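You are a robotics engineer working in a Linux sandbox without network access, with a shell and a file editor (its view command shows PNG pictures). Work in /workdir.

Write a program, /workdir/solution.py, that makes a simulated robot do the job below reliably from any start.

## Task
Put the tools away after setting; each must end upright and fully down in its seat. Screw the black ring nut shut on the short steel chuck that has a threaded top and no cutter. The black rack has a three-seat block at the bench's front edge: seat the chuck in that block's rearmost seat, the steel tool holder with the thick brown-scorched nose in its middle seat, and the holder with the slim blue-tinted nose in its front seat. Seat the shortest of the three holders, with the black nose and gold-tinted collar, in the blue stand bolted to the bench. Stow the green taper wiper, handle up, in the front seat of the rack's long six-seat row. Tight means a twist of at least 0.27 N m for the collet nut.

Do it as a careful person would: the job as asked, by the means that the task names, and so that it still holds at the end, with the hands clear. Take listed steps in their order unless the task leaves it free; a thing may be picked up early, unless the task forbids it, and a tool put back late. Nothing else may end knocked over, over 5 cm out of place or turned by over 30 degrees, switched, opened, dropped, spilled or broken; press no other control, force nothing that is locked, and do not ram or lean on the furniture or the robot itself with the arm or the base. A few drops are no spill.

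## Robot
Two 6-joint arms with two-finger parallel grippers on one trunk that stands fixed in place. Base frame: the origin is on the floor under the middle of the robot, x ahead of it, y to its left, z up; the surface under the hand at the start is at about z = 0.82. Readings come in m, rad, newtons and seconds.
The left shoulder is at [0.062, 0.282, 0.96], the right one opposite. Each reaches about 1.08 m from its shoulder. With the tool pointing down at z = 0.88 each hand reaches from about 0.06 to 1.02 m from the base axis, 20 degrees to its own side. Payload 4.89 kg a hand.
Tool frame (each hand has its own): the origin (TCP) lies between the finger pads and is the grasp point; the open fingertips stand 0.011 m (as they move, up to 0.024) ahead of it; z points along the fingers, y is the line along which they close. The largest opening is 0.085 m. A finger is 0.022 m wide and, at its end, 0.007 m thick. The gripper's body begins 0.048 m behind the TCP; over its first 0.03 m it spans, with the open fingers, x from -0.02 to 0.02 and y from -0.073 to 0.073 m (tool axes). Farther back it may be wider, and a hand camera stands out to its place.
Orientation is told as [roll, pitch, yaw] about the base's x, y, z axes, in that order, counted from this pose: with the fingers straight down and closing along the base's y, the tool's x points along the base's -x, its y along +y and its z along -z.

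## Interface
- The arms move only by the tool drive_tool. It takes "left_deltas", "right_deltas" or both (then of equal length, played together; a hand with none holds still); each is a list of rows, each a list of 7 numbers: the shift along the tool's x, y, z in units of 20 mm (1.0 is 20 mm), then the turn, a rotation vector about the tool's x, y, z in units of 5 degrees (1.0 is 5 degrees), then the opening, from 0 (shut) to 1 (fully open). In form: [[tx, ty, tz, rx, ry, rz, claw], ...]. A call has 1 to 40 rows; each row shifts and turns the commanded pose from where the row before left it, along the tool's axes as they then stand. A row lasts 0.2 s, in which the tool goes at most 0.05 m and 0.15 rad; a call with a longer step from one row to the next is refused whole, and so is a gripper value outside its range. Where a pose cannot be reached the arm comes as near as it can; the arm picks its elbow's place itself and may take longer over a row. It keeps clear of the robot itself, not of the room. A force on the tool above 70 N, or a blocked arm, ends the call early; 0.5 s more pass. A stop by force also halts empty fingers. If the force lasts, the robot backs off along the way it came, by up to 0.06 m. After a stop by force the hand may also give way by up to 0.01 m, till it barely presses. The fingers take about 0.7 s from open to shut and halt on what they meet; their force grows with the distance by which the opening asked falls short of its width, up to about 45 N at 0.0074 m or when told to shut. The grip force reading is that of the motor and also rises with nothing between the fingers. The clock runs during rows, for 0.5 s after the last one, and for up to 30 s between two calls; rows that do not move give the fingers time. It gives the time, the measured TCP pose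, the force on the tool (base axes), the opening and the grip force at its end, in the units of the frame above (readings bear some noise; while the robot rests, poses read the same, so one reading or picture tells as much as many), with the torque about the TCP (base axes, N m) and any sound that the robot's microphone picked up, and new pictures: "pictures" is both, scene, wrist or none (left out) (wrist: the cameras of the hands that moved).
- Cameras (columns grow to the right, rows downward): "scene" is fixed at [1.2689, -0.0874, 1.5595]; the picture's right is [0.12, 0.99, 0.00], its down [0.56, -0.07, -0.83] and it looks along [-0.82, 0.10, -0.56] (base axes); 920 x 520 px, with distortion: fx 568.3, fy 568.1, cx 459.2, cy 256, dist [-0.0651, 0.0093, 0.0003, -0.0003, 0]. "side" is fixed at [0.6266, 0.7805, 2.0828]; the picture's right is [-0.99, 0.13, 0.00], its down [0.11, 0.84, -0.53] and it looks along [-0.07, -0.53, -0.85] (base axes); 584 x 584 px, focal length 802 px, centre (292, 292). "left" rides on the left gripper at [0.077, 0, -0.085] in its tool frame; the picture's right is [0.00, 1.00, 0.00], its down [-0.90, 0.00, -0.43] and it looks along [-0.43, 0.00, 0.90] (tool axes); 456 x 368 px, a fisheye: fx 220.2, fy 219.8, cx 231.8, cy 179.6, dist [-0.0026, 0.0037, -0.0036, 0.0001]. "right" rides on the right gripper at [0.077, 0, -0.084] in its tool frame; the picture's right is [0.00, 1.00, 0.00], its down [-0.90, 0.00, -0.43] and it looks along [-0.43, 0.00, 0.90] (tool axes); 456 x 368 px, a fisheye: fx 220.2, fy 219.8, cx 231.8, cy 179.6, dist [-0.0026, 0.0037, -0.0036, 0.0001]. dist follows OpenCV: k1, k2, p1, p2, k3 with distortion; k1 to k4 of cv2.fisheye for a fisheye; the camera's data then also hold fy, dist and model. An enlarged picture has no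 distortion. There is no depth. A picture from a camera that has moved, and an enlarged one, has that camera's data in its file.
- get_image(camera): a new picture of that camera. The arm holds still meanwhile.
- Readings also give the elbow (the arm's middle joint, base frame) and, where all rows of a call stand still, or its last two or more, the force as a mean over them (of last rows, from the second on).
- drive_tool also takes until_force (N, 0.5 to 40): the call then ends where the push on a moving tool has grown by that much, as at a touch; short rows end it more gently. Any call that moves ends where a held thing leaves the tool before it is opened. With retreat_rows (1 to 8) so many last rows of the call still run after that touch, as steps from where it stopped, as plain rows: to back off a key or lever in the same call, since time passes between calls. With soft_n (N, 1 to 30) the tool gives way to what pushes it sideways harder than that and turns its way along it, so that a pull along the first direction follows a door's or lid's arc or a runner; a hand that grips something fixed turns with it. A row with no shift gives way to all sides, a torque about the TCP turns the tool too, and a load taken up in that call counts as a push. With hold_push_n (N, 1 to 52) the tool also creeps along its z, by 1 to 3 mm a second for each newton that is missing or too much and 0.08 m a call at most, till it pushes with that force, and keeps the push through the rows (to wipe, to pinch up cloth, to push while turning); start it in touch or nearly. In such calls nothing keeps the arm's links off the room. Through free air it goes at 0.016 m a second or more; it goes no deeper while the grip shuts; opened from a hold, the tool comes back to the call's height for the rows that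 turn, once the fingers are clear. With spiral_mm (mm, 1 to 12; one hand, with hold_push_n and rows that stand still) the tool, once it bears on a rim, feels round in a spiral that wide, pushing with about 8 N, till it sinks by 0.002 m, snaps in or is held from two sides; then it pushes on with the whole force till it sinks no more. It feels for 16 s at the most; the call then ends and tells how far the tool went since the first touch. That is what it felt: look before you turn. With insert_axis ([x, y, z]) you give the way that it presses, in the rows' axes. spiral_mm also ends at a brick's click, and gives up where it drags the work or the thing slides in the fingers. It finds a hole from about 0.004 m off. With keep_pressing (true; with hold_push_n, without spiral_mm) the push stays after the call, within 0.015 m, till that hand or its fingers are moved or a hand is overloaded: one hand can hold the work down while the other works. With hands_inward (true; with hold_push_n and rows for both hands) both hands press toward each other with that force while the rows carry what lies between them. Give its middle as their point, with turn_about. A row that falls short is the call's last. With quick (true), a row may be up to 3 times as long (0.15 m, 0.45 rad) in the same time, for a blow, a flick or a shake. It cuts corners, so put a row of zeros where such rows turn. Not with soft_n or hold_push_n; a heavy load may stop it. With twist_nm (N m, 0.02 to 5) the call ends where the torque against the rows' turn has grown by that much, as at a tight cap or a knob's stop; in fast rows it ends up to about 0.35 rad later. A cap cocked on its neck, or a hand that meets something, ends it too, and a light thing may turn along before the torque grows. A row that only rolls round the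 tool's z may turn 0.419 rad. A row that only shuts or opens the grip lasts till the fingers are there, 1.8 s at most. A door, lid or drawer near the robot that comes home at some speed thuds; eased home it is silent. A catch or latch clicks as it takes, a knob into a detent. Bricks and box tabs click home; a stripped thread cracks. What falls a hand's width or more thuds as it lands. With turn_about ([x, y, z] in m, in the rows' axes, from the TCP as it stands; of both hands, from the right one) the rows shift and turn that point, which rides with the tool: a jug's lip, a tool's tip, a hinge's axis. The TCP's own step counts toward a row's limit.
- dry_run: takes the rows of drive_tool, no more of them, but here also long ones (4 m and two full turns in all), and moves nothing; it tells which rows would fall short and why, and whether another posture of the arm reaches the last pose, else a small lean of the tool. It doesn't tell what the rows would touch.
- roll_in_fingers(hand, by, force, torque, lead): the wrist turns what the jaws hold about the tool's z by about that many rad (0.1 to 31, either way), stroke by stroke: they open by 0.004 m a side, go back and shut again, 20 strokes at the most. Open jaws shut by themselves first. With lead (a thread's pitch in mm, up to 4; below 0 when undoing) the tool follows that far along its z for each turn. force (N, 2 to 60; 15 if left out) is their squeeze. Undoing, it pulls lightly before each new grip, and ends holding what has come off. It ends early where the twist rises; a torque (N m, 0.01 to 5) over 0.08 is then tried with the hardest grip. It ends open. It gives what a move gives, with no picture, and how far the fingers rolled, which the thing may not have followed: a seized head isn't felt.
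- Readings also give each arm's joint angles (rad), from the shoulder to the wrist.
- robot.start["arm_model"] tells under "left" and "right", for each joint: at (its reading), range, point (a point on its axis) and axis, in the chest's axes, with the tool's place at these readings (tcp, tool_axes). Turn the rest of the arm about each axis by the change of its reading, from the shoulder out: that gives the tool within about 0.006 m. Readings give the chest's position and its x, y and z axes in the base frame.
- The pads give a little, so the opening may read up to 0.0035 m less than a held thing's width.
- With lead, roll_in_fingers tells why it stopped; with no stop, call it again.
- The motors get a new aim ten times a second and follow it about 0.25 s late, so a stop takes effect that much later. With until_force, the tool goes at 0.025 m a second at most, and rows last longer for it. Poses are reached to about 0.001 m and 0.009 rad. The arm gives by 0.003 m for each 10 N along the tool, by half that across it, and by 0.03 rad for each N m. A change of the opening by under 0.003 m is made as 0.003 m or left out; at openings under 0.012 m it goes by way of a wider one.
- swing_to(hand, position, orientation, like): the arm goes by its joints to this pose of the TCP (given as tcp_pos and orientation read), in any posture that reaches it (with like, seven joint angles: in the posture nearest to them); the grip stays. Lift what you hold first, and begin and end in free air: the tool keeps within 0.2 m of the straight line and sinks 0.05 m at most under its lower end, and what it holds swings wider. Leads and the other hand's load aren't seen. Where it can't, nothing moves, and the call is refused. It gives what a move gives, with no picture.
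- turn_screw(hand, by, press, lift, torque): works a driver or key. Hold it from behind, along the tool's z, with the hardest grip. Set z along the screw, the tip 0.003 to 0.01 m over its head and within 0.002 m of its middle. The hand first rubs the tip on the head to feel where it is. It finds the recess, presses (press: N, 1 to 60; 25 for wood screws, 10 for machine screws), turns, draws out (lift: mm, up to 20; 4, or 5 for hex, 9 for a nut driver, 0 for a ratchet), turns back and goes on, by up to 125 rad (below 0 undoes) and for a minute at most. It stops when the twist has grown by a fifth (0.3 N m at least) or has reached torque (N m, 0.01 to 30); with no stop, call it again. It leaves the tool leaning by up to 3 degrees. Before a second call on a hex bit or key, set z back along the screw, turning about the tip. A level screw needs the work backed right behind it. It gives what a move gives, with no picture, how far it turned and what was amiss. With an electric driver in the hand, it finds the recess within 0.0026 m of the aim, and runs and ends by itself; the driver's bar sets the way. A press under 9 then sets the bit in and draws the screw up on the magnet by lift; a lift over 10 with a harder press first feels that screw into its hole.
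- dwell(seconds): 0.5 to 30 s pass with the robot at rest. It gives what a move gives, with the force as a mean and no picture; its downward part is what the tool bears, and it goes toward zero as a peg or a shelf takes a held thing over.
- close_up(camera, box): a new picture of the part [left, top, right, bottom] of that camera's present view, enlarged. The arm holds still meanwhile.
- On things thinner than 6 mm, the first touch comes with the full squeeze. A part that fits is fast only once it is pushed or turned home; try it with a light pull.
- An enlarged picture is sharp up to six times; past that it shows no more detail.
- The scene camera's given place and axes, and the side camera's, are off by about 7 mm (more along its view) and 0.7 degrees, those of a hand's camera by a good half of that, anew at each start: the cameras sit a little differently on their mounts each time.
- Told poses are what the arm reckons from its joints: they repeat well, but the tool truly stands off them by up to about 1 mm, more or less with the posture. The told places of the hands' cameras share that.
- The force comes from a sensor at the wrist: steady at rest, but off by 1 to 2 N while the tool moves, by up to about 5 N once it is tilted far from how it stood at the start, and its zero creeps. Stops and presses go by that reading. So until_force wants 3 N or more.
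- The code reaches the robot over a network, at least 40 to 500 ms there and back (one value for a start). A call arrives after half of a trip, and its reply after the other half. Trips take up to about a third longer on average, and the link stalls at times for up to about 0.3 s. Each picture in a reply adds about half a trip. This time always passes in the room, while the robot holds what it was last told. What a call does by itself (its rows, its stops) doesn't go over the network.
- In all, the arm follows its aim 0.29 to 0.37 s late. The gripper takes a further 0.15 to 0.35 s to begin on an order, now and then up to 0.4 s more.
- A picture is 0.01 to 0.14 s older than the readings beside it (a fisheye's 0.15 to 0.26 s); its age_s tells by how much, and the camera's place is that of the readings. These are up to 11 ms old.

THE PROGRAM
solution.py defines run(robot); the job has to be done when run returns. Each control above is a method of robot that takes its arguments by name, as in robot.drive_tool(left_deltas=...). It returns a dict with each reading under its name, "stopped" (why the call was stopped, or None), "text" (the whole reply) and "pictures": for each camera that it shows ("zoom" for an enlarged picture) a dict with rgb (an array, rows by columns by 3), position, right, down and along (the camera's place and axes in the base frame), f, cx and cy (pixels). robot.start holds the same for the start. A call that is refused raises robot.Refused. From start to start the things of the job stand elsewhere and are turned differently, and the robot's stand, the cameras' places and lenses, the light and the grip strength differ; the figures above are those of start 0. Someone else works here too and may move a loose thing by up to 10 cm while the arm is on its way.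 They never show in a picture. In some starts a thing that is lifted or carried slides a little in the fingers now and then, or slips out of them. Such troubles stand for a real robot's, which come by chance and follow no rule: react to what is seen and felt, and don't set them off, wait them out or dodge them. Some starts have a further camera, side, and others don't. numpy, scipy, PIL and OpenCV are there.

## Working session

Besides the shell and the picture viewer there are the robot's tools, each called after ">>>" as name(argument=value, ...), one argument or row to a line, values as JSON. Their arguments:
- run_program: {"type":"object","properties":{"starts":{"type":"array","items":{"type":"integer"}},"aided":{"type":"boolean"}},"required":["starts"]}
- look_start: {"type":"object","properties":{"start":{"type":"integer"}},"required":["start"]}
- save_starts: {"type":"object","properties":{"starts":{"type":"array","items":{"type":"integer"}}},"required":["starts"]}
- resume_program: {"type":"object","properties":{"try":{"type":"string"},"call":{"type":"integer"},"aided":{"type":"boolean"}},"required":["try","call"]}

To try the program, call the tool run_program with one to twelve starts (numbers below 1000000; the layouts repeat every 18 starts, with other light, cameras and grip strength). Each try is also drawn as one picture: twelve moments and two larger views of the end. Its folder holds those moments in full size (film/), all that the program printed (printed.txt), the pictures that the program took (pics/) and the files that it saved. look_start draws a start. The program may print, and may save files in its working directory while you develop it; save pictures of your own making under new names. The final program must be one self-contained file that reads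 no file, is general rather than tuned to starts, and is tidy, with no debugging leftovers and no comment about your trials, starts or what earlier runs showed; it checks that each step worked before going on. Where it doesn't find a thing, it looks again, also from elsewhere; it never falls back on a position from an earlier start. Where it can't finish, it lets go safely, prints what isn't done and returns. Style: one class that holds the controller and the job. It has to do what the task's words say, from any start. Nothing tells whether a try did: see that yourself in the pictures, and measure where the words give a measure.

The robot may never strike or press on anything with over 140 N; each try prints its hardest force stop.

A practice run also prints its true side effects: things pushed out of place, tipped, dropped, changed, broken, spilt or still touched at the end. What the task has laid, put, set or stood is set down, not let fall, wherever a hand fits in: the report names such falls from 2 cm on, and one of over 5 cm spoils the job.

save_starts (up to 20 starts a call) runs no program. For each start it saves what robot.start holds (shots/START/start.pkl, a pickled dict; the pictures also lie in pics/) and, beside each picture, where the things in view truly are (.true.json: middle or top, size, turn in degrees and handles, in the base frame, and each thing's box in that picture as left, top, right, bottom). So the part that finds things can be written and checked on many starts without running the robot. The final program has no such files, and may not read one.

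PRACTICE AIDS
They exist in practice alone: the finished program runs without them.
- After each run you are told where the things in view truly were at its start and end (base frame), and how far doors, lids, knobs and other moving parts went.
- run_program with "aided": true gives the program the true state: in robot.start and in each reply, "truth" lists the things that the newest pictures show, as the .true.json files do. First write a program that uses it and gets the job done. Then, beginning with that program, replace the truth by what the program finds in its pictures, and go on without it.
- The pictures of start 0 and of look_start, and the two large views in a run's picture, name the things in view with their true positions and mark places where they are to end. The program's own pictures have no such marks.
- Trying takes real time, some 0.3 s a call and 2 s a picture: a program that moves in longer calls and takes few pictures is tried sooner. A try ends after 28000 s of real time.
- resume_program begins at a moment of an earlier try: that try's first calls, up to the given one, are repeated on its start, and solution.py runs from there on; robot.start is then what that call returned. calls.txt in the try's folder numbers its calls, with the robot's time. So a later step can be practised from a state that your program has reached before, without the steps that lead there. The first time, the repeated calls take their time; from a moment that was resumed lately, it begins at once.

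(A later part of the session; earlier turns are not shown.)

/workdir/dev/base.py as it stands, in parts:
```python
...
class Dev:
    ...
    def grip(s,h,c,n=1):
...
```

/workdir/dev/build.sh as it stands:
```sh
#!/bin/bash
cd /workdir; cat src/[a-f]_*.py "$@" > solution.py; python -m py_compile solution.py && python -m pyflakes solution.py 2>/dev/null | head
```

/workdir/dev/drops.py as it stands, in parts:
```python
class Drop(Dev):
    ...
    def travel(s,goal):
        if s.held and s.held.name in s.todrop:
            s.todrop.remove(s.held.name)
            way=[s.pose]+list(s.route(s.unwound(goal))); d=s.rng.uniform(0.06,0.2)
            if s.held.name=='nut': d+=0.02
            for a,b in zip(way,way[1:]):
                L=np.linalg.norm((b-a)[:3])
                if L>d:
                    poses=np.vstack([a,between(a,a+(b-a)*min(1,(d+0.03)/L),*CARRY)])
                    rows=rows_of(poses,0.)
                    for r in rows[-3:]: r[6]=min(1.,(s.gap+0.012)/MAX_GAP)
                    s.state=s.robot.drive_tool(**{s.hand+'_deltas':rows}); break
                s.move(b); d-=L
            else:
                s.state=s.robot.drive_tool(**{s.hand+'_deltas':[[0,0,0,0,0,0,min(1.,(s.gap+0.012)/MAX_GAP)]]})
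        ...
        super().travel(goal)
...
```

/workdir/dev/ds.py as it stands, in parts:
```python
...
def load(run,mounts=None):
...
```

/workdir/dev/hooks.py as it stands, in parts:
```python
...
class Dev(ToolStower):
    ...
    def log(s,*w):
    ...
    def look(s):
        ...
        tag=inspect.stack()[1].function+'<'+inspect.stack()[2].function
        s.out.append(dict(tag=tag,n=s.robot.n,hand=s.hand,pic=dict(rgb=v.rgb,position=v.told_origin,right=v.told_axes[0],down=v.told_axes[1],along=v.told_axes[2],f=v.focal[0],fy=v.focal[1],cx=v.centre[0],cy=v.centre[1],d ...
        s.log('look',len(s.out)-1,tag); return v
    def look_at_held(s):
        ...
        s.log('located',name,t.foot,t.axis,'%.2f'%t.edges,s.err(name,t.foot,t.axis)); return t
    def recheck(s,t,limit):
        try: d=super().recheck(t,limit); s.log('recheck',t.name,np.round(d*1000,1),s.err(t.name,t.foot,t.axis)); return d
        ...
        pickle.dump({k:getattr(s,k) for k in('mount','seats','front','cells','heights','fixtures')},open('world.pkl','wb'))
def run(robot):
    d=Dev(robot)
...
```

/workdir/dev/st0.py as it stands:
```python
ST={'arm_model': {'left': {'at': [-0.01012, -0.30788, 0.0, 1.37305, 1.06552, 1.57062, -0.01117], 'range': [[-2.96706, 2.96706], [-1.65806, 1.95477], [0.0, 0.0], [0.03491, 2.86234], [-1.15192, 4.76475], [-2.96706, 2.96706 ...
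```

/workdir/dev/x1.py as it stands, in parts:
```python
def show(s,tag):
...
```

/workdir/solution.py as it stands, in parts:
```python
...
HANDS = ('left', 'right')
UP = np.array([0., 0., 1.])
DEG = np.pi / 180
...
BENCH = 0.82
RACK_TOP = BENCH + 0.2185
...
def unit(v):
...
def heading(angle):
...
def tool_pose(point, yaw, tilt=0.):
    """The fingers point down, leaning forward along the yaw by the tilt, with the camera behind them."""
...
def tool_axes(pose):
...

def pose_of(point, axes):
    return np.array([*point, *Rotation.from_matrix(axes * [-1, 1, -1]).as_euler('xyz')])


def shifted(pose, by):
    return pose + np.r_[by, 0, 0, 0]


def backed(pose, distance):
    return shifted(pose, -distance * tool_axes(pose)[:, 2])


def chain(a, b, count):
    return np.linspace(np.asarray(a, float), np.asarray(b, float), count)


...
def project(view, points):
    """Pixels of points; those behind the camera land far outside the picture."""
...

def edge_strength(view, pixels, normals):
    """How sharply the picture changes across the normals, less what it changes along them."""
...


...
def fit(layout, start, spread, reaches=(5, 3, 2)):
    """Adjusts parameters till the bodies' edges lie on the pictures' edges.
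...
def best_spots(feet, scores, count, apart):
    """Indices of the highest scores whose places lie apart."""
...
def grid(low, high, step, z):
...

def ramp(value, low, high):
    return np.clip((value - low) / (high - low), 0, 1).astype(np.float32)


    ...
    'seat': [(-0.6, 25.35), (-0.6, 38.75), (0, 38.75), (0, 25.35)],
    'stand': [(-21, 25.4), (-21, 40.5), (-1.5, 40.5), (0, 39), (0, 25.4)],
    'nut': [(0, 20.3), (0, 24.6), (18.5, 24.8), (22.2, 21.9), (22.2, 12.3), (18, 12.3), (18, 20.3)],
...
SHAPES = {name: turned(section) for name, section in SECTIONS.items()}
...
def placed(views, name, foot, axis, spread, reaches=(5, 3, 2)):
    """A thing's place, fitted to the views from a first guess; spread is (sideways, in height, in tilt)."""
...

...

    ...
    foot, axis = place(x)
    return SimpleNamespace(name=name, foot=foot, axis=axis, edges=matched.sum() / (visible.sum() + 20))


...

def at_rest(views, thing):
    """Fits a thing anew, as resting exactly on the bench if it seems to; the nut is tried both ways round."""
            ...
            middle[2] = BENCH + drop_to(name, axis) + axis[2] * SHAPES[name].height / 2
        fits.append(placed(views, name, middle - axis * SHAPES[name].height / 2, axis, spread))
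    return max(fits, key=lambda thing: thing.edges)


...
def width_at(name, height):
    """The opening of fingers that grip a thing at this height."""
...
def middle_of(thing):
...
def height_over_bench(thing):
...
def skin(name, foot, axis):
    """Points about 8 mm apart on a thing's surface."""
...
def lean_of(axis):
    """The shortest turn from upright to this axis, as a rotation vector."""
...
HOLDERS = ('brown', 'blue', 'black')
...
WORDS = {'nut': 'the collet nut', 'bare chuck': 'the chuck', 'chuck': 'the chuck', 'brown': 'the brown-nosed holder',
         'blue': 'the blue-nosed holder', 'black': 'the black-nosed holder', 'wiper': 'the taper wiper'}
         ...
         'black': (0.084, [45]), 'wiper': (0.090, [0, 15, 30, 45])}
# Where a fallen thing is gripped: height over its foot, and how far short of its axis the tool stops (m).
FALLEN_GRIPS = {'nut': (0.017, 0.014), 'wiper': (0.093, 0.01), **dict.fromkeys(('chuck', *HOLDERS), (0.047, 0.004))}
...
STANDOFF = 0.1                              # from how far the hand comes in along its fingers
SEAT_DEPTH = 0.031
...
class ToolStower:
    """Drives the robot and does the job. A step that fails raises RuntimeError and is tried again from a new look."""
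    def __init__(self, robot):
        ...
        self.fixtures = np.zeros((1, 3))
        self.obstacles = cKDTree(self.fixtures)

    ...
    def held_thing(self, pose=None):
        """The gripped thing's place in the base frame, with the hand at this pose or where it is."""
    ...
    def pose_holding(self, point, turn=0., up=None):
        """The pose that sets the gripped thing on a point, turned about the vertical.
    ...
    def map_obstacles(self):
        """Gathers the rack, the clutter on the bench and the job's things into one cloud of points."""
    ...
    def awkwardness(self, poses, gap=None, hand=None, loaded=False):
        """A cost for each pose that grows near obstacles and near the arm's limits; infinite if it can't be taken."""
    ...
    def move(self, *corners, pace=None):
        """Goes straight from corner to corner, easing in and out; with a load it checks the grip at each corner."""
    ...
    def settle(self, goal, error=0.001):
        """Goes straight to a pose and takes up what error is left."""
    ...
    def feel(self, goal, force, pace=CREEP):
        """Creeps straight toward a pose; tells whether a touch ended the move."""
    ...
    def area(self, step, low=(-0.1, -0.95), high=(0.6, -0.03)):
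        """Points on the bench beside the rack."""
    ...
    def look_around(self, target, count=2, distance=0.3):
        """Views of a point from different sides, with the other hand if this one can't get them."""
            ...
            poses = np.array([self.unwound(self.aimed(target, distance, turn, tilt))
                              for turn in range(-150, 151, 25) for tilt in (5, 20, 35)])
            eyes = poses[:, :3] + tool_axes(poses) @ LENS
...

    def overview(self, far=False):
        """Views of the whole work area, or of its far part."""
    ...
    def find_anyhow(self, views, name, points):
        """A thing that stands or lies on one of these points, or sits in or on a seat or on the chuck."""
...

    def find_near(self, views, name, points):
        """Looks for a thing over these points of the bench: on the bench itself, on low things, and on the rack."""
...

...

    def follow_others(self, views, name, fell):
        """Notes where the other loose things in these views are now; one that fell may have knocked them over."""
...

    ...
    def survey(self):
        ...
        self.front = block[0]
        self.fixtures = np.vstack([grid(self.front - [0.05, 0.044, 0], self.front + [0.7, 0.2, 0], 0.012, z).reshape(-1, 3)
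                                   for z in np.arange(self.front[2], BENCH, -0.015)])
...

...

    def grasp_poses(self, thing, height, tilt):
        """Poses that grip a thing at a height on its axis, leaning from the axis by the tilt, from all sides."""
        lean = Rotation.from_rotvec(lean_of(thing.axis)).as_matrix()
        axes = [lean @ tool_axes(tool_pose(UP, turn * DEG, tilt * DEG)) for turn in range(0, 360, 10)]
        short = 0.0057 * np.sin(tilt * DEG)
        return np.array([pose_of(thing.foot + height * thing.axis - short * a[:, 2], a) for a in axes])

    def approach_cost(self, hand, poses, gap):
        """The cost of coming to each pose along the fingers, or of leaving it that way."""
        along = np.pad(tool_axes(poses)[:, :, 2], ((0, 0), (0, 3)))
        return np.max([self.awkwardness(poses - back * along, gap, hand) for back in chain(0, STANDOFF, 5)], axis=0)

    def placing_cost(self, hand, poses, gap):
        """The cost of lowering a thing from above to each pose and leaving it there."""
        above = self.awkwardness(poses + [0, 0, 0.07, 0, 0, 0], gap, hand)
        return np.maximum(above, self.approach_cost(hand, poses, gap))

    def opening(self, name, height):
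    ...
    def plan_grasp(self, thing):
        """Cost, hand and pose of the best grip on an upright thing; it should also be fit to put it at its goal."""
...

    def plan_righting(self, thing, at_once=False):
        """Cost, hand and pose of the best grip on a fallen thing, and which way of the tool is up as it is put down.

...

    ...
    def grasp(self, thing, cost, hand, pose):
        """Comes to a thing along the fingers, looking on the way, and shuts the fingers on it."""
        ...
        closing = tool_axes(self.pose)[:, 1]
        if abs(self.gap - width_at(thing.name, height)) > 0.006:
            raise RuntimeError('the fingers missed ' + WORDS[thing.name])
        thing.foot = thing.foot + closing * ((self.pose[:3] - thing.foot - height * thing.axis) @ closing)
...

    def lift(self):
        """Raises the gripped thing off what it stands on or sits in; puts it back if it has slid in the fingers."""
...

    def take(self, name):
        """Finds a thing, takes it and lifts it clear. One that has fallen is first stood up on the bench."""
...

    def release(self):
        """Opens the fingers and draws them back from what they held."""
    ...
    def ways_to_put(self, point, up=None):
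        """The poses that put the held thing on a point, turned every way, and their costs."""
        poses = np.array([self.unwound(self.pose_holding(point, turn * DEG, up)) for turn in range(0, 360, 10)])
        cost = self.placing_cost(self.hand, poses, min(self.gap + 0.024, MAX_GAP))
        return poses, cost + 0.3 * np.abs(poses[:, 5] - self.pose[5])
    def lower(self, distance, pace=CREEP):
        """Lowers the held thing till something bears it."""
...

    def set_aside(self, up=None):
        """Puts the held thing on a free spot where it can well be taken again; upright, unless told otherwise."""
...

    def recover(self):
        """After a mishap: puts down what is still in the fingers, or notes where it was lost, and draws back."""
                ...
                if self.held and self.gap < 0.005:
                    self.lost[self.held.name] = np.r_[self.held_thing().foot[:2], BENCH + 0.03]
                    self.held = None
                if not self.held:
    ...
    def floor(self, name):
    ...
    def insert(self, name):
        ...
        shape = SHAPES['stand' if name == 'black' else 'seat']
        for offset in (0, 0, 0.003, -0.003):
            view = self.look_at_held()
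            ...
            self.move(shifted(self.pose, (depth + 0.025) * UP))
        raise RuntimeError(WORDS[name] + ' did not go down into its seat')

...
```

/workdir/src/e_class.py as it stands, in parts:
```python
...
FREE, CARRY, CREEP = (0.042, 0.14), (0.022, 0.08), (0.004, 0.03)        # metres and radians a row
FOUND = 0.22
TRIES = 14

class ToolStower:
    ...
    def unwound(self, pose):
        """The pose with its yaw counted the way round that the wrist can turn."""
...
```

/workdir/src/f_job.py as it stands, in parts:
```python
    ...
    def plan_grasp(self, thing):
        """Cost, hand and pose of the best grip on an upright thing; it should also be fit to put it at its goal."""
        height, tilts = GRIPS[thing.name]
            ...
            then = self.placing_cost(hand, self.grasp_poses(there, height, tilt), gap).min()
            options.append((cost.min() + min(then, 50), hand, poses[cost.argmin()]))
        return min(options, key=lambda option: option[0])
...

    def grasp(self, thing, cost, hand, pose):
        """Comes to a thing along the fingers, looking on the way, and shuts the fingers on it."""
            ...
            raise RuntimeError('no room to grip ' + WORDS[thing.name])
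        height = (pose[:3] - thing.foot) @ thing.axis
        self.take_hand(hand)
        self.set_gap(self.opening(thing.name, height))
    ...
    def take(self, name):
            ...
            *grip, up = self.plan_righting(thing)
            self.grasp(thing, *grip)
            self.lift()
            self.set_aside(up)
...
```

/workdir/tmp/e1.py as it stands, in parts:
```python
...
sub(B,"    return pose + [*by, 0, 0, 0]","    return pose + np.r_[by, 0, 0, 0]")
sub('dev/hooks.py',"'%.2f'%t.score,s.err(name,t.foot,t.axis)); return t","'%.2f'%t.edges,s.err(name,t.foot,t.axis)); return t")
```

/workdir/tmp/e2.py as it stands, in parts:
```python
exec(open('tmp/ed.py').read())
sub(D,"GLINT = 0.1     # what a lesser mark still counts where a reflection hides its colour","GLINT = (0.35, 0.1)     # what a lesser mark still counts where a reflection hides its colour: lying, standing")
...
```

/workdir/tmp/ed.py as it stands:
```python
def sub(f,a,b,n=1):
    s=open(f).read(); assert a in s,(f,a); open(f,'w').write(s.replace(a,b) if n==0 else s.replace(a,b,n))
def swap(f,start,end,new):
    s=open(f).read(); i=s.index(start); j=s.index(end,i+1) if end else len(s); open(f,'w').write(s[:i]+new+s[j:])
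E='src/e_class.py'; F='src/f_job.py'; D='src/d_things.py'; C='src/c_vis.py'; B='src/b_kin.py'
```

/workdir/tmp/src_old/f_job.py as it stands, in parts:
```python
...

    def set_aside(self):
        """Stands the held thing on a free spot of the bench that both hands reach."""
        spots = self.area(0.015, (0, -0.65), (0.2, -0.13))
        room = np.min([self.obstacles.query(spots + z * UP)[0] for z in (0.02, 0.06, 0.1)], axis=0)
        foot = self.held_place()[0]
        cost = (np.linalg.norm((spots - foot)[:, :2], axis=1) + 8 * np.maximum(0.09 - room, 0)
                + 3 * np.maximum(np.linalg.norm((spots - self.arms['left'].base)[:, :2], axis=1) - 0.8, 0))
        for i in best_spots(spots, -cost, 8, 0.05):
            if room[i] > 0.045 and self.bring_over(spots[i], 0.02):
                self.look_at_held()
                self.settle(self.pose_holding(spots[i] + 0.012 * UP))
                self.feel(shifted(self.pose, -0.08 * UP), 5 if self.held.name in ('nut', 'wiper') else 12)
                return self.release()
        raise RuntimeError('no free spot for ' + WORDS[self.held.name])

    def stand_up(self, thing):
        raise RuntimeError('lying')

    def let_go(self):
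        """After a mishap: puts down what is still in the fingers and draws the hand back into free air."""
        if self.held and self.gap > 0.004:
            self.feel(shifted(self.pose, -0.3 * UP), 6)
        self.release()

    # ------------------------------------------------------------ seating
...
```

```bash
cd /workdir && cat > tmp/e3.py <<'EOF'
exec(open('tmp/ed.py').read())
sub(D,"'stand': [(-21, 25.4), (-21, 40.5), (-1.5, 40.5), (0, 39), (0, 25.4)],","'stand': [(-33.5, 26.9), (-33.5, 40), (0, 40), (0, 26.9)],")
swap(B,"def pose_of(","def chain(",'''def pose_of(point, axes):
    return np.concatenate([point, Rotation.from_matrix(axes * [-1, 1, -1]).as_euler('xyz')], -1)


def shifted(pose, by):
    return pose + np.concatenate([by, np.zeros_like(by)], -1)


def backed(pose, distance):
    return shifted(pose, -distance * tool_axes(pose)[..., 2])


''')
sub(C,'''def edge_strength(''','''def covered(view, points):
    """A copy of a view that leaves out the part where these points show."""
    mask = np.zeros(np.add(view.free.shape, 2), np.uint8)
    columns, rows = (project(view, points) + 1.5).clip(0, np.add(view.free.shape[::-1], 1)).astype(int).T
    mask[rows, columns] = 1
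    mask = cv2.morphologyEx(mask[1:-1, 1:-1], cv2.MORPH_CLOSE, np.ones((15, 15)))
    return SimpleNamespace(**{**vars(view), 'free': view.free * (1 - mask)})


def edge_strength(''')
sub(C,'''def ramp(''','''def solid(origin, low, high):
    """Points that fill a box, given by two corners as seen from an origin."""
    sides = [chain(a, b, int((b - a) / 0.012) + 2) for a, b in zip(low, high)]
    return origin + np.array(list(product(*sides)))


def ramp(''')
swap(E,"# Where a fallen thing","PARKED",'''# Where a fallen thing is gripped: how far short of its axis the tool stops, and heights over its foot (m).
# The first height is the one to lift it by; the others only serve to drag it.
FALLEN_GRIPS = {'nut': (0.01, [0.017]), 'wiper': (0.006, [0.093, 0.062, 0.034, 0.012]),
                'chuck': (0, [0.047, 0.014, 0.094]), **dict.fromkeys(HOLDERS, (0, [0.047, 0.014, 0.085, 0.1]))}
# The rack as boxes, from the bench under its front seat: seat blocks, frame, and two legs with their feet.
RACK = [((-0.05, -0.044, 0.09), (0.7, 0.2, 0.2185)), ((-0.06, -0.052, 0.072), (0.7, 0.2, 0.105)),
        ((-0.052, -0.052, 0), (-0.008, -0.008, 0.07)), ((-0.068, -0.068, 0), (0.006, 0.006, 0.008)),
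        ((0.388, -0.052, 0), (0.432, -0.008, 0.07)), ((0.372, -0.068, 0), (0.446, 0.006, 0.008))]
''')
swap(E,"        self.fixtures = np.vstack([grid(self.front - [0.05","        self.obstacles = cKD",'''        self.fixtures = np.vstack([solid(np.r_[self.front[:2], BENCH], *box) for box in RACK])
''')
sub(E,"for tilt in (5, 20, 35)])","for tilt in (5, 20, 35, 50)])")
swap(E,"    def find_near(","    def follow_others",'''    def by_rack(self, points, margin):
        return (points[..., 1] > self.front[1] - 0.052 - margin) & (points[..., 0] > self.front[0] - 0.06 - margin)

    def find_near(self, views, name, points):
        """Looks for a thing over these points of the bench: on the bench, under the rack, on low things or the rack."""
        raised = np.vstack([points + 0.013 * UP, points + 0.028 * UP,
                            points[self.by_rack(points, 0)] + (RACK_TOP - BENCH) * UP])
        return (self.find_anyhow(views, name, points)
                or self.find_anyhow([covered(view, self.fixtures) for view in views], name,
                                    points[self.by_rack(points, 0.1)])
                or self.find_anyhow(views, name, raised))

    def wider_looks(self):
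        """Set after set of views in which to find a thing that is not where it was."""
        yield self.overview()
        for back in (0.08, 0.22):
            yield self.look_around(np.r_[self.front[:2] + [back, -0.02], BENCH + 0.03])
        yield self.overview(far=True)
        yield self.look_around(self.front + [0.15, 0.08, 0])
        yield self.overview()

    def locate(self, name):
        """Finds a thing from close by, starting where it was last seen and widening the search if it isn't there."""
        fell = name not in self.things
        near = self.lost.get(name, self.front + [0.1, -0.4, -0.17]) if fell else middle_of(self.things[name])
        looks = self.wider_looks()
        while True:
            for _ in range(3):
                views = self.look_around(near)
                points = grid(near - 0.17, near + 0.17, 0.003, BENCH).reshape(-1, 3)
                thing = views and self.find_near(views, name, points)
                if not thing:
                    break
                thing = self.things[name] = at_rest(thing)
                self.follow_others(views, name, fell)
                moved, near = np.linalg.norm(middle_of(thing) - near), middle_of(thing)
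                if moved < 0.06:
                    return thing
            for views in filter(None, looks):
                self.follow_others(views, name, fell)
                thing = self.find_near(views, name, self.area(0.004, high=(0.6, 0.25)))
                if thing:
                    near = middle_of(thing)
                    break
            else:
                self.things.pop(name, None)
                raise LookupError(WORDS[name] + ' was not found')

''')
sub(D,"def at_rest(views, thing):","def at_rest(thing):")
sub(D,"fits.append(placed(views, name, middle","fits.append(placed(thing.views, name, middle")
sub(D,"axis=axis, edges=matched.sum() / (visible.sum() + 20))","axis=axis, views=views, edges=matched.sum() / (visible.sum() + 20))")
sub('dev/hooks.py',"things={k:dict(vars(t)) for k,t in s.things.items()}","things={k:dict(foot=t.foot,axis=t.axis) for k,t in s.things.items()}")

swap(F,"    def grasp_poses(","    def placing_cost",'''    def grasp_poses(self, thing, height, tilt):
        """Poses that grip a thing at a height on its axis, leaning from the axis by the tilt, from all sides."""
        upright = np.array([tool_pose(UP, turn * DEG, tilt * DEG) for turn in range(0, 360, 10)])
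        axes = Rotation.from_rotvec(lean_of(thing.axis)).as_matrix() @ tool_axes(upright)
        return pose_of(thing.foot + height * thing.axis - 0.0057 * abs(np.sin(tilt * DEG)) * axes[..., 2], axes)

    def approach_cost(self, hand, poses, gap):
        """The cost of coming to each pose along the fingers, or of leaving it that way."""
        cost = np.zeros(len(poses))
        for back in chain(0, STANDOFF, 5):
            live = np.isfinite(cost)
            if live.any():
                cost[live] = np.maximum(cost[live], self.awkwardness(backed(poses[live], back), gap, hand))
        return cost

''')
sub(F,"self.awkwardness(poses + [0, 0, 0.07, 0, 0, 0], gap, hand)","self.awkwardness(shifted(poses, 0.07 * UP), gap, hand)")
swap(F,"    def plan_righting(","    def recheck(",'''    def plan_any_grasp(self, thing, heights, shorts, leans):
        """Cost, hand and pose of the best grip at any of these heights and leans from a thing's axis."""
        options = [(np.inf, None, None)]
        for height, short, lean in product(heights, shorts, leans):
            height = SHAPES[thing.name].height - height if thing.axis[2] < -0.7 else height
            poses = backed(np.vstack([self.grasp_poses(thing, height, side * lean) for side in (1, -1)]), short)
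            poses = poses[tool_axes(poses)[:, 2, 2] < -0.25]
            slant = tool_axes(poses)[:, 2]
            for hand in HANDS if len(poses) else ():
                cost = (self.approach_cost(hand, poses, self.opening(thing.name, height)) + 3 * np.abs(slant[:, 1])
                        + 1 + slant[:, 2] + 0.5 * (hand != self.hand) + 100 * (short - shorts[0]))
                options.append((cost.min(), hand, poses[cost.argmin()]))
        return min(options, key=lambda option: option[0])

    def plan_righting(self, thing):
        """A grip on a fallen thing with which the hand can stand it up, else one to lay it so that the next can."""
        short, heights = FALLEN_GRIPS[thing.name]
        if self.by_rack(skin(thing.name, thing.foot, thing.axis), 0.005).any() and height_over_bench(thing) < 0.05:
            return np.inf, None, None
        cost, *grip = self.plan_any_grasp(thing, heights[:1], [short], (45, 53))
        if np.isfinite(cost):
            return cost, *grip
        cost, *grip = self.plan_any_grasp(thing, heights[:1], [short], (75, 90, 112, 135))
        return cost + 20, *grip

''')
swap(F,"        if abs(self.gap - width_at(thing.name, height)) > 0.006:","            raise RuntimeError('the fingers missed",'''        width = width_at(thing.name, height)
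        if not width - 0.006 < self.gap < (width if thing.axis[2] > 0.9 else 2 * SHAPES[thing.name].radius) + 0.006:
''')
swap(F,"    def take(self, name):","    def release(",'''    def drag_clear(self, thing):
        """Grips a thing that lies under or against something wherever there is room, and draws it into the open."""
        short, heights = FALLEN_GRIPS[thing.name]
        leans = (60, 70) if thing.axis[2] > 0.7 else range(30, 151, 15)
        self.grasp(thing, *self.plan_any_grasp(thing, heights, [short, short + 0.006], leans))
        points = skin(thing.name, thing.foot, thing.axis)
        least, best = np.inf, None
        for distance, angle in product((0.03, 0.05, 0.08, 0.11, 0.15), range(0, 360, 30)):
            path = chain(0 * UP, distance * heading(angle * DEG), int(distance / 0.008))
            touching = (self.obstacles.query(points + path[:, None])[0] < 0.008).sum(1)
            room = self.room(shifted(self.pose, path), self.gap, loaded=False)[0].min(1)
            if (touching.max() <= touching[0] + 3 and touching[-1] == 0 and room.min() > min(room[0] - 0.001, 0.004)
                    and middle_of(thing)[0] + path[-1, 0] > min(middle_of(thing)[0], self.front[0] - 0.02)):
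                moved = SimpleNamespace(name=thing.name, foot=thing.foot + path[-1], axis=thing.axis)
                cost = 30 * distance + min((self.plan_grasp if thing.axis[2] > 0.7 else self.plan_righting)(moved)[0],
                                           60 + 200 * moved.foot[1] - 200 * thing.foot[1])
                if cost < least:
                    least, best = cost, path[-1]
        if best is None:
            raise RuntimeError(WORDS[thing.name] + ' is hemmed in')
        self.feel(shifted(self.pose, best), 18)
        self.release()

    def take(self, name):
        """Finds a thing, takes it and lifts it clear. One that has fallen is first stood up on the bench."""
        for _ in range(6):
            thing = self.locate(name)
            upright = thing.axis[2] > np.cos(30 * DEG)
            cost, hand, pose = self.plan_grasp(thing) if upright else self.plan_righting(thing)
            if not np.isfinite(cost) and (name == 'nut' or not upright):
                self.drag_clear(thing)
                continue
            self.grasp(thing, cost, hand, pose)
            self.lift()
            if upright:
                return
            self.set_aside()
        raise RuntimeError(WORDS[name] + ' could not be stood up')

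''')
sub(F,"for turn in range(0, 360, 10)])\n        cost = self.placing_cost(self.hand","for turn in range(0, 360, 10)])\n        cost = self.placing_cost(self.hand")
swap(F,"    def set_aside(","    def recover(",'''    def set_aside(self):
        """Puts the held thing on a free spot where it can well be taken again: upright if the grip allows, else lying."""
        up = None if self.held.axis[2] < -np.cos(68 * DEG) else unit(self.held.axis[2] * self.held.axis - UP)
        spots = self.area(0.015, (0.02, -0.75), (0.26, -0.12))
        room = np.min([self.obstacles.query(spots + z * UP)[0] for z in (0.02, 0.06, 0.1)], axis=0)
        costs = 4 * np.linalg.norm((spots - self.held_thing().foot)[:, :2], axis=1) + 4 * ramp(room, 0.11, 0.03)
        least, best = np.inf, None
        for i in best_spots(spots, -costs, 24, 0.05):
            if costs[i] + 4 > least:
                break
            poses, now = self.ways_to_put(spots[i] + 0.006 * UP, up)
            for j in [now.argmin()] if up is None else range(0, len(poses), 2):
                thing = self.held_thing(poses[j])
                if costs[i] + now[j] < least and self.obstacles.query(skin(**vars(thing)))[0].min() > 0.015:
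                    cost = costs[i] + now[j] + min((self.plan_grasp if up is None else self.plan_righting)(thing)[0], 60)
                    if cost < least:
                        least, best = cost, poses[j]
        if best is None:
            raise RuntimeError('no free spot for ' + WORDS[self.held.name])
        self.travel(shifted(best, 0.03 * UP))
        self.lower(0.07)
        self.release()

''')
sub(F,"""                    self.lost[self.held.name] = np.r_[self.held_thing().foot[:2], BENCH + 0.03]
""","""                    foot = self.held_thing().foot
                    self.lost[self.held.name] = np.r_[foot[:2], (RACK_TOP if self.by_rack(foot, 0) else BENCH) + 0.03]
""")
swap(F,"        for offset in (0, 0, 0.003, -0.003):","        raise RuntimeError(WORDS[name] + ' did not go down",'''        for _ in range(6):
            view = self.look_at_held()
            foot = self.held_thing().foot
            depth = rim[2] - foot[2]
            if depth > SEAT_DEPTH - 0.004:
                return self.release()
            x, matched, visible = fit(lambda x: [(view, shape, x, UP)], rim, [0.002, 0.002, 0.0005])
            aim = x if matched[0] > 0.15 * visible[0] and np.linalg.norm(x - rim) < 0.005 else rim
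            if abs(depth) < 0.005:      # it stands on the rim, so its foot is where the line of sight meets that level
                aim = aim - (foot - view.origin) * (aim[2] - foot[2]) / (foot[2] - view.origin[2]) * [1, 1, 0]
            if depth > -0.005:
                self.move(shifted(self.pose, (depth + 0.01) * UP))
            self.settle(self.pose_holding(aim + 0.01 * UP))
            self.lower(SEAT_DEPTH + 0.025)
            if self.held_thing().foot[2] < self.floor(name)[2] + 0.003:
                return self.release()
        self.move(shifted(self.pose, (SEAT_DEPTH + 0.02) * UP))
''')
EOF
python tmp/e3.py && dev/build.sh dev/hooks.py dev/drops.py && cat > tmp/b12.py <<'E'
import pickle,time,sys
exec(open('solution.py').read().split('import pickle, traceback')[0])
exec(open('dev/st0.py').read())
np.set_printoptions(suppress=True,precision=3,linewidth=200)
def world(run,n):
    W=pickle.load(open(f'runs/{run}/world.pkl','rb')); V=pickle.load(open(f'runs/{run}/views.pkl','rb'))
    v=[v for v in V if v['n']>=n][0]
    st=dict(ST)
    for h in HANDS: st[h+'_tcp_pos']=v['pose'][:3]; st[h+'_orientation']=v['pose'][3:]; st[h+'_finger_gap']=0.05
    s=ToolStower(SimpleNamespace(start=st)); s.__dict__.update(W); s.hand=v['hand']
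    stand=s.seats['black']
    s.fixtures=np.vstack([solid(np.r_[s.front[:2], BENCH], *box) for box in RACK]+[grid(stand - 0.056, stand + 0.056, 0.008, BENCH + 0.014).reshape(-1, 3),skin('stand', stand, UP)])
    s.things={k:SimpleNamespace(name=k,foot=t['foot'],axis=t['axis']) for k,t in v['things'].items()}; s.map_obstacles(); return s
if __name__=='__main__':
  for run,n,name in (('015_start7',280,'blue'),('015_start3',352,'wiper'),('015_start5',172,'brown'),('015_start5',231,'blue')):
    s=world(run,n); th=s.things[name]; t=time.time(); r=s.plan_righting(th); print(run,name,th.foot,th.axis,r[0],r[1],r[2] is not None and np.degrees(r[2][3:]),'%.1fs'%(time.time()-t))
    short,heights=FALLEN_GRIPS[name]; t=time.time(); r=s.plan_any_grasp(th,heights,[short,short+0.006],range(30,151,15)); print('   drag',r[0],r[1],r[2] is not None and (np.degrees(r[2][3:]),(r[2][:3]-th.foot)@th.axis),'%.1fs'%(time.time()-t))
E
python tmp/b12.py
```

```text
015_start7 blue [ 0.713 -0.184  0.851] [0.137 0.991 0.009] inf None False 0.1s
   drag 5.003282206781271 right (array([-32.984,  12.167,  74.053]), np.float64(0.016977914271376973)) 0.8s
015_start3 wiper [0.538 0.182 0.857] [-0.504  0.836 -0.216] inf None False 0.0s
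   drag 1.945543172389284 right (array([ -1.277, -32.542, 122.028]), np.float64(0.026907359312734774)) 0.9s
015_start5 brown [ 0.598 -0.459  0.863] [ 0.5   -0.843 -0.199] 1.71602774118241 right [ -1.007  48.448 -59.937] 0.0s
   drag 1.1563844056258272 right (array([ -0.682,  11.451, -59.318]), np.float64(0.08499999999985317)) 0.8s
015_start5 blue [ 0.64  -0.215  0.852] [ 0.789 -0.614 -0.003] 1.8573321828624563 right [ -2.641  37.136 -39.484] 0.0s
   drag 1.0820324156430914 right (array([ -2.105,   0.165, -37.895]), np.float64(0.09999999999995625)) 1.1s
```

```bash
cd /workdir && cat > tmp/e4.py <<'EOF'
exec(open('tmp/ed.py').read())
sub(F,'''"""Cost, hand and pose of the best grip on an upright thing; it should also be fit to put it at its goal."""''','''"""Cost, hand, pose and height of the best grip on an upright thing, with an eye on putting it at its goal."""''')
sub(F,"options.append((cost.min() + min(then, 50), hand, poses[cost.argmin()]))","options.append((cost.min() + min(then, 50), hand, poses[cost.argmin()], height))")
sub(F,'''"""Cost, hand and pose of the best grip at any of these heights and leans from a thing's axis."""
        options = [(np.inf, None, None)]''','''"""The best grip at any of these heights and leans from a thing's axis, as plan_grasp gives it."""
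        options = [NO_GRIP]''')
sub(F,"options.append((cost.min(), hand, poses[cost.argmin()]))","options.append((cost.min(), hand, poses[cost.argmin()], height))")
sub(F,"            return np.inf, None, None\n","            return NO_GRIP\n")
sub(E,"FOUND = 0.22\n","NO_GRIP = (np.inf, None, None, None)\nFOUND = 0.22\n")
sub(F,"def grasp(self, thing, cost, hand, pose):","def grasp(self, thing, cost, hand, pose, height):")
sub(F,"        height = (pose[:3] - thing.foot) @ thing.axis\n","")
sub(F,"""            cost, hand, pose = self.plan_grasp(thing) if upright else self.plan_righting(thing)
            if not np.isfinite(cost) and""","""            grip = self.plan_grasp(thing) if upright else self.plan_righting(thing)
            if not np.isfinite(grip[0]) and""")
sub(F,"            self.grasp(thing, cost, hand, pose)\n","            self.grasp(thing, *grip)\n")
f='dev/drops.py'
sub(f,"""            way=[s.pose]""","""            if s.held.name=='nut':
                p=shifted(s.pose,0.13*UP); p[5]=s.unwound(p*[1,1,1,1,1,0])[5]; s.move(shifted(s.pose,0.13*UP),p); p=p.copy(); p[4]=-s.rng.uniform(45,80)*DEG; s.move(p)
                for c in (0.8,0.): s.state=s.robot.drive_tool(**{s.hand+'_deltas':[[0,0,0,0,0,0,c]]})
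                raise RuntimeError('DROP nut')
            way=[s.pose]""")
sub(f,"def run(robot):","""    def drag_clear(s,t):
        s.short.append('drag'); s.log('drag'); super().drag_clear(t)
def run(robot):""")
EOF
python tmp/e4.py && dev/build.sh dev/hooks.py dev/drops.py
```

```text
(no output)
```

>>> run_program(
  starts=[3,7,2,9,12,13],
  aided=true,
)

```text
start 3: the program ran to its end; ended at 1334 s after 563 calls; force stops 0; side effects: tube tipped; tube was pushed out of place; holder was dropped, not set down; holder was dropped, not set down; chuck/cap was dropped, not set down; picture: runs/017_start3/film.png
truly, at the start (base frame, m): collet chuck middle [0.72, 0.12, 0.882], turned -90.0 degrees; taper wiper middle [0.576, 0.123, 0.873], turned 111.0 degrees; rack seat 7 top [0.47, 0.455, 1.008], turned -90.0 degrees; rack seat 3 top [0.654, 0.317, 1.008], turned -90.0 degrees; tool holder middle [0.509, -0.265, 0.907], turned 47.0 degrees; rack seat 2 top [0.549, 0.311, 1.008], turned -90.0 degrees; tool holder middle [0.526, -0.122, 0.912], turned -99.0 degrees; rack seat 1 top [0.462, 0.303, 1.008], turned -90.0 degrees; tool holder middle [0.535, 0.003, 0.897], turned -52.0 degrees; assembly stand top [0.72, 0.12, 0.832], turned -90.0 degrees
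truly, at the end (base frame, m): collet chuck middle [0.654, 0.317, 1.057], turned -106.0 degrees; taper wiper middle [0.47, 0.454, 1.064], turned 18.0 degrees; rack seat 7 top [0.47, 0.455, 1.008], turned -90.0 degrees; rack seat 3 top [0.654, 0.317, 1.008], turned -90.0 degrees; tool holder middle [0.549, 0.312, 1.095], turned 88.0 degrees; rack seat 2 top [0.549, 0.311, 1.008], turned -90.0 degrees; tool holder middle [0.463, 0.304, 1.1], turned -13.0 degrees; rack seat 1 top [0.462, 0.303, 1.008], turned -90.0 degrees; tool holder middle [0.451, 0.068, 0.852], turned -129.0 degrees; assembly stand top [0.72, 0.12, 0.832], turned -90.0 degrees
truly, parts that move: main switch turns from 0 (shut) to 90 (open) degrees: 90 at the start, 90 to 90 on the way, 90 at the end; measure button slides from 0 (shut) to 4 (open) mm: -0 at the start, -0 to -0 on the way, -0 at the end
Not done: seating the black-nosed holder (the black-nosed holder was not found).
#61 DROP nut; nut@180; nut@89; T0.46; #171 DROP chuck; #210 DROP brown; brown@90; #271 DROP blue; blue@90; #331 DROP black; LOST black [0.481, 0.099, 0.852]; #394 black-nosed holder was not found; #410 DROP wiper; wiper@91; drag; wiper@91; drag; #443 a move was stopped: stopped in row 2 (left ha; wiper@91; drag; #459 a move was stopped: stopped in row 2 (left ha; wiper@91; drag; #474 a move was stopped: stopped in row 2 (left ha; wiper@91; wiper@101; #507 taper wiper has moved; wiper@48; wiper moved 0.02; #563 UNDONE seating black-nosed holder black-nosed holder was not found

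start 7: the program ran to its end; ended at 1039 s after 466 calls; force stops 0; side effects: chuck/cap was dropped, not set down; holder was dropped, not set down; taper wiper was dropped, not set down; picture: runs/017_start7/film.png
truly, at the start (base frame, m): collet chuck middle [0.77, 0.07, 0.882], turned -90.0 degrees; taper wiper middle [0.455, 0.042, 0.873], turned -87.0 degrees; rack seat 7 top [0.52, 0.405, 1.008], turned -90.0 degrees; rack seat 3 top [0.704, 0.267, 1.008], turned -90.0 degrees; tool holder middle [0.581, -0.404, 0.907], turned -171.0 degrees; rack seat 2 top [0.599, 0.261, 1.008], turned -90.0 degrees; tool holder middle [0.575, -0.2, 0.912], turned -90.0 degrees; rack seat 1 top [0.512, 0.253, 1.008], turned -90.0 degrees; tool holder middle [0.619, -0.048, 0.897], turned -114.0 degrees; assembly stand top [0.77, 0.07, 0.832], turned -90.0 degrees; tube cap middle [0.75, -0.27, 0.906], turned -90.0 degrees; collet nut middle [0.67, -0.15, 0.831], turned -90.0 degrees; end mill tube middle [0.75, -0.27, 0.866], turned -90.0 degrees; 12 mm end mill middle [0.77, -0.149, 0.869], turned -50.0 degrees; 12 mm end mill middle [0.77, -0.111, 0.869], turned -70.0 degrees; 12 mm end mill middle [0.77, -0.073, 0.869], turned -90.0 degrees
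truly, at the end (base frame, m): collet chuck middle [0.704, 0.267, 1.057], turned 44.0 degrees; taper wiper middle [0.52, 0.405, 1.064], turned -77.0 degrees; rack seat 7 top [0.52, 0.405, 1.008], turned -90.0 degrees; rack seat 3 top [0.704, 0.267, 1.008], turned -90.0 degrees; tool holder middle [0.6, 0.261, 1.095], turned -14.0 degrees; rack seat 2 top [0.599, 0.261, 1.008], turned -90.0 degrees; tool holder middle [0.512, 0.254, 1.1], turned -123.0 degrees; rack seat 1 top [0.512, 0.253, 1.008], turned -90.0 degrees; tool holder middle [0.77, 0.07, 0.91], turned -114.0 degrees; assembly stand top [0.77, 0.07, 0.832], turned -90.0 degrees
truly, parts that move: measure button slides from 0 (shut) to 4 (open) mm: -0 at the start, -0 to -0 on the way, -0 at the end; runout button slides from 0 (shut) to 4 (open) mm: -0 at the start, -0 to -0 on the way, -0 at the end
#61 DROP nut; nut@180; nut@90; T0.50; #167 DROP chuck; chuck@90; drag; chuck@90; #254 DROP brown; brown@102; #313 DROP blue; blue@84; #384 DROP black; #429 DROP wiper

start 2: the program ran to its end; ended at 1899 s after 833 calls; force stops 0; side effects: taper wiper on the floor; holder was dropped, not set down; taper wiper was dropped, not set down; chuck/cap was dropped, not set down; holder was dropped, not set down; picture: runs/017_start2/film.png
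truly, at the start (base frame, m): collet chuck middle [0.82, 0.12, 0.882], turned -90.0 degrees; taper wiper middle [0.654, 0.13, 0.873], turned -13.0 degrees; rack seat 7 top [0.57, 0.455, 1.008], turned -90.0 degrees; rack seat 3 top [0.754, 0.317, 1.008], turned -90.0 degrees; tool holder middle [0.612, -0.263, 0.907], turned 101.0 degrees; rack seat 2 top [0.649, 0.311, 1.008], turned -90.0 degrees; tool holder middle [0.621, -0.135, 0.912], turned 101.0 degrees; rack seat 1 top [0.562, 0.303, 1.008], turned -90.0 degrees; tool holder middle [0.614, -0.022, 0.897], turned 133.0 degrees; assembly stand top [0.82, 0.12, 0.832], turned -90.0 degrees
truly, at the end (base frame, m): collet chuck middle [0.544, 0.2, 0.851], turned 146.0 degrees; taper wiper middle [0.385, 0.216, 0.035], turned -78.0 degrees; rack seat 7 top [0.57, 0.455, 1.008], turned -90.0 degrees; rack seat 3 top [0.754, 0.317, 1.008], turned -90.0 degrees; tool holder middle [0.648, 0.311, 1.095], turned -136.0 degrees; rack seat 2 top [0.649, 0.311, 1.008], turned -90.0 degrees; tool holder middle [0.562, 0.303, 1.1], turned 159.0 degrees; rack seat 1 top [0.562, 0.303, 1.008], turned -90.0 degrees; tool holder middle [0.664, 0.145, 0.852], turned 165.0 degrees; assembly stand top [0.82, 0.12, 0.832], turned -90.0 degrees
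truly, parts that move: measure button slides from 0 (shut) to 4 (open) mm: -0 at the start, -0 to -0 on the way, -0 at the end; runout button slides from 0 (shut) to 4 (open) mm: -0 at the start, -0 to -0 on the way, -0 at the end; main switch turns from 0 (shut) to 90 (open) degrees: 90 at the start, 90 to 90 on the way, 90 at the end; cool button slides from 0 (shut) to 4 (open) mm: -0 at the start, -0 to -0 on the way, -0 at the end
Not done: seating the chuck (the chuck has moved).
Not done: seating the black-nosed holder (the black-nosed holder was not found).
Not done: seating the taper wiper (the taper wiper was not found).
k; chuck@91; drag; #266 hand met something on its way to chuck; chuck@91; drag; #279 hand met something on its way to chuck; chuck@89; drag; #292 hand met something on its way to chuck; chuck@91; drag; #305 hand met something on its way to chuck; chuck@91; drag; #334 hand met something on its way to chuck; chuck@91; drag; #348 hand met something on its way to chuck; chuck@91; drag; #361 hand met something on its way to chuck; chuck@91; drag; #374 hand met something on its way to chuck; chuck@83; drag; #384 chuck has moved; #403 DROP brown; brown@90; brown@91; brown@91; brown@91; brown@91; brown@91; #531 brown-nosed holder could not be stood up; brown@102; #593 blue-nosed holder slid; #610 DROP blue; blue@90; blue@90; blue@90; #709 DROP black; LOST black [0.664, 0.145, 0.852]; #758 black-nosed holder was not found; wiper moved 0.19; #778 DROP wiper; LOST wiper [0.385, 0.216, 0.035]; #828 taper wiper was not found; #833 UNDONE seating chuck chuck has moved; #833 UNDONE seating black-nosed holder black-nosed holder was not found; #833 UNDONE seating taper wiper taper wiper was not found

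start 9: the program ran to its end; ended at 1131 s after 533 calls; force stops 0; side effects: taper wiper was dropped, not set down; chuck/cap was dropped, not set down; holder was dropped, not set down; picture: runs/017_start9/film.png
truly, at the start (base frame, m): collet chuck middle [0.77, 0.07, 0.882], turned -90.0 degrees; taper wiper middle [0.566, 0.076, 0.873], turned 117.0 degrees; rack seat 7 top [0.52, 0.405, 1.008], turned -90.0 degrees; rack seat 3 top [0.704, 0.267, 1.008], turned -90.0 degrees; tool holder middle [0.585, -0.357, 0.907], turned -33.0 degrees; rack seat 2 top [0.599, 0.261, 1.008], turned -90.0 degrees; tool holder middle [0.584, -0.159, 0.912], turned 15.0 degrees; rack seat 1 top [0.512, 0.253, 1.008], turned -90.0 degrees; tool holder middle [0.611, -0.04, 0.897], turned -171.0 degrees; assembly stand top [0.77, 0.07, 0.832], turned -90.0 degrees; collet nut middle [0.67, -0.15, 0.831], turned -90.0 degrees; tube cap middle [0.75, -0.27, 0.906], turned -90.0 degrees; 12 mm end mill middle [0.77, -0.111, 0.869], turned -70.0 degrees
truly, at the end (base frame, m): collet chuck middle [0.705, 0.267, 1.057], turned -179.0 degrees; taper wiper middle [0.52, 0.405, 1.064], turned -161.0 degrees; rack seat 7 top [0.52, 0.405, 1.008], turned -90.0 degrees; rack seat 3 top [0.704, 0.267, 1.008], turned -90.0 degrees; tool holder middle [0.599, 0.261, 1.095], turned 25.0 degrees; rack seat 2 top [0.599, 0.261, 1.008], turned -90.0 degrees; tool holder middle [0.512, 0.254, 1.1], turned 104.0 degrees; rack seat 1 top [0.512, 0.253, 1.008], turned -90.0 degrees; tool holder middle [0.77, 0.069, 0.91], turned -172.0 degrees; assembly stand top [0.77, 0.07, 0.832], turned -90.0 degrees
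truly, parts that move: measure button slides from 0 (shut) to 4 (open) mm: -0 at the start, -0 to -0 on the way, -0 at the end
#61 DROP nut; T0.50; #124 DROP chuck; chuck@90; drag; chuck@90; chuck@90; #216 DROP brown; brown@91; #276 DROP blue; blue@90; #314 blue-nosed holder slipped; blue@90; #383 black-nosed holder slipped; #424 DROP wiper; wiper@77; wiper@102; #472 taper wiper has moved; wiper moved 0.08; #495 taper wiper slid

start 12: the program ran to its end; ended at 1303 s after 549 calls; force stops 0; side effects: tube tipped; collet was pushed out of place; tube was pushed out of place; taper wiper was dropped, not set down; chuck/cap was dropped, not set down; holder was dropped, not set down; picture: runs/017_start12/film.png
truly, at the start (base frame, m): collet chuck middle [0.72, 0.02, 0.882], turned -90.0 degrees; taper wiper middle [0.562, 0.041, 0.873], turned 104.0 degrees; rack seat 7 top [0.47, 0.355, 1.008], turned -90.0 degrees; rack seat 3 top [0.654, 0.217, 1.008], turned -90.0 degrees; tool holder middle [0.545, -0.413, 0.907], turned 136.0 degrees; rack seat 2 top [0.549, 0.211, 1.008], turned -90.0 degrees; tool holder middle [0.534, -0.239, 0.912], turned 174.0 degrees; rack seat 1 top [0.462, 0.203, 1.008], turned -90.0 degrees; tool holder middle [0.518, -0.129, 0.897], turned -83.0 degrees; assembly stand top [0.72, 0.02, 0.832], turned -90.0 degrees
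truly, at the end (base frame, m): collet chuck middle [0.742, -0.099, 0.88], turned 122.0 degrees; taper wiper middle [0.47, 0.354, 1.064], turned 143.0 degrees; rack seat 7 top [0.47, 0.355, 1.008], turned -90.0 degrees; rack seat 3 top [0.654, 0.217, 1.008], turned -90.0 degrees; tool holder middle [0.55, 0.212, 1.095], turned -160.0 degrees; rack seat 2 top [0.549, 0.211, 1.008], turned -90.0 degrees; tool holder middle [0.463, 0.204, 1.1], turned -110.0 degrees; rack seat 1 top [0.462, 0.203, 1.008], turned -90.0 degrees; tool holder middle [0.641, -0.089, 0.852], turned -59.0 degrees; assembly stand top [0.72, 0.02, 0.832], turned -90.0 degrees
truly, parts that move: bench scale tare button slides from 0 (shut) to 2 (open) mm: -0 at the start, -0 to -0 on the way, -0 at the end; main switch turns from 0 (shut) to 90 (open) degrees: 90 at the start, 90 to 90 on the way, 90 at the end
Not done: seating the chuck (the chuck was not found).
Not done: seating the black-nosed holder (the arm fell short of a pose).
#62 DROP nut; T0.43; #160 DROP chuck; LOST chuck [0.742, -0.099, 0.88]; #218 chuck was not found; #233 DROP brown; brown@90; #294 DROP blue; blue@90; #354 DROP black; #357 M2 black-nosed holder slipped; #389 arm fell short of a pose; #392 arm fell short of a pose; #395 arm fell short of a pose; #398 arm fell short of a pose; #401 arm fell short of a pose; #404 arm fell short of a pose; #407 arm fell short of a pose; #410 arm fell short of a pose; #413 arm fell short of a pose; #416 arm fell short of a pose; #419 arm fell short of a pose; #422 arm fell short of a pose; #425 arm fell short of a pose; #443 DROP wiper; wiper@108; drag; wiper@77; #549 UNDONE seating chuck chuck was not found; #549 UNDONE seating black-nosed holder arm fell short of a pose

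start 13: the program ran to its end; ended at 1017 s after 481 calls; force stops 0; side effects: taper wiper on the floor; taper wiper was dropped, not set down; holder was dropped, not set down; picture: runs/017_start13/film.png
truly, at the start (base frame, m): collet chuck middle [0.72, 0.12, 0.882], turned -90.0 degrees; taper wiper middle [0.435, 0.091, 0.873], turned 160.0 degrees; rack seat 7 top [0.47, 0.455, 1.008], turned -90.0 degrees; rack seat 3 top [0.654, 0.317, 1.008], turned -90.0 degrees; tool holder middle [0.532, -0.368, 0.907], turned 164.0 degrees; rack seat 2 top [0.549, 0.311, 1.008], turned -90.0 degrees; tool holder middle [0.519, -0.125, 0.912], turned -124.0 degrees; rack seat 1 top [0.462, 0.303, 1.008], turned -90.0 degrees; tool holder middle [0.561, 0.0, 0.897], turned 139.0 degrees; assembly stand top [0.72, 0.12, 0.832], turned -90.0 degrees; tube cap middle [0.7, -0.22, 0.906], turned -90.0 degrees; collet nut middle [0.62, -0.1, 0.831], turned -90.0 degrees; end mill tube middle [0.7, -0.22, 0.866], turned -90.0 degrees; 12 mm end mill middle [0.72, -0.099, 0.869], turned -50.0 degrees
truly, at the end (base frame, m): collet chuck middle [0.72, 0.12, 0.882], turned -90.0 degrees; taper wiper middle [1.095, 1.527, 0.035], turned 60.0 degrees; rack seat 7 top [0.47, 0.455, 1.008], turned -90.0 degrees; rack seat 3 top [0.654, 0.317, 1.008], turned -90.0 degrees; tool holder middle [0.549, 0.311, 1.095], turned -112.0 degrees; rack seat 2 top [0.549, 0.311, 1.008], turned -90.0 degrees; tool holder middle [0.462, 0.303, 1.1], turned 27.0 degrees; rack seat 1 top [0.462, 0.303, 1.008], turned -90.0 degrees; tool holder middle [0.561, 0.0, 0.897], turned 139.0 degrees; assembly stand top [0.72, 0.12, 0.832], turned -90.0 degrees
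Not done: screwing the nut shut (the hand met something on its way to the collet nut).
Not done: seating the chuck (its nut is not shut).
Not done: seating the black-nosed holder (its seat is taken by the chuck).
Not done: seating the taper wiper (the taper wiper was not found).
2 hand met something on its way to collet nut; nut@180; #121 hand met something on its way to collet nut; nut@180; #140 hand met something on its way to collet nut; nut@180; #159 hand met something on its way to collet nut; nut@180; #178 hand met something on its way to collet nut; nut@180; #197 hand met something on its way to collet nut; nut@180; #216 hand met something on its way to collet nut; nut@180; #235 hand met something on its way to collet nut; nut@180; #254 hand met something on its way to collet nut; nut@180; #273 hand met something on its way to collet nut; nut@180; #292 hand met something on its way to collet nut; nut@180; #310 hand met something on its way to collet nut; #327 DROP brown; #365 DROP blue; blue@90; #410 its seat is taken by chuck; #426 DROP wiper; LOST wiper [1.095, 1.527, 0.035]; #476 taper wiper was not found; #481 UNDONE screwing nut shut hand met something on its way to collet nut; #481 UNDONE seating chuck its nut is not shut; #481 UNDONE seating black-nosed holder its seat is taken by chuck; #481 UNDONE seating taper wiper taper wiper was not found
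```

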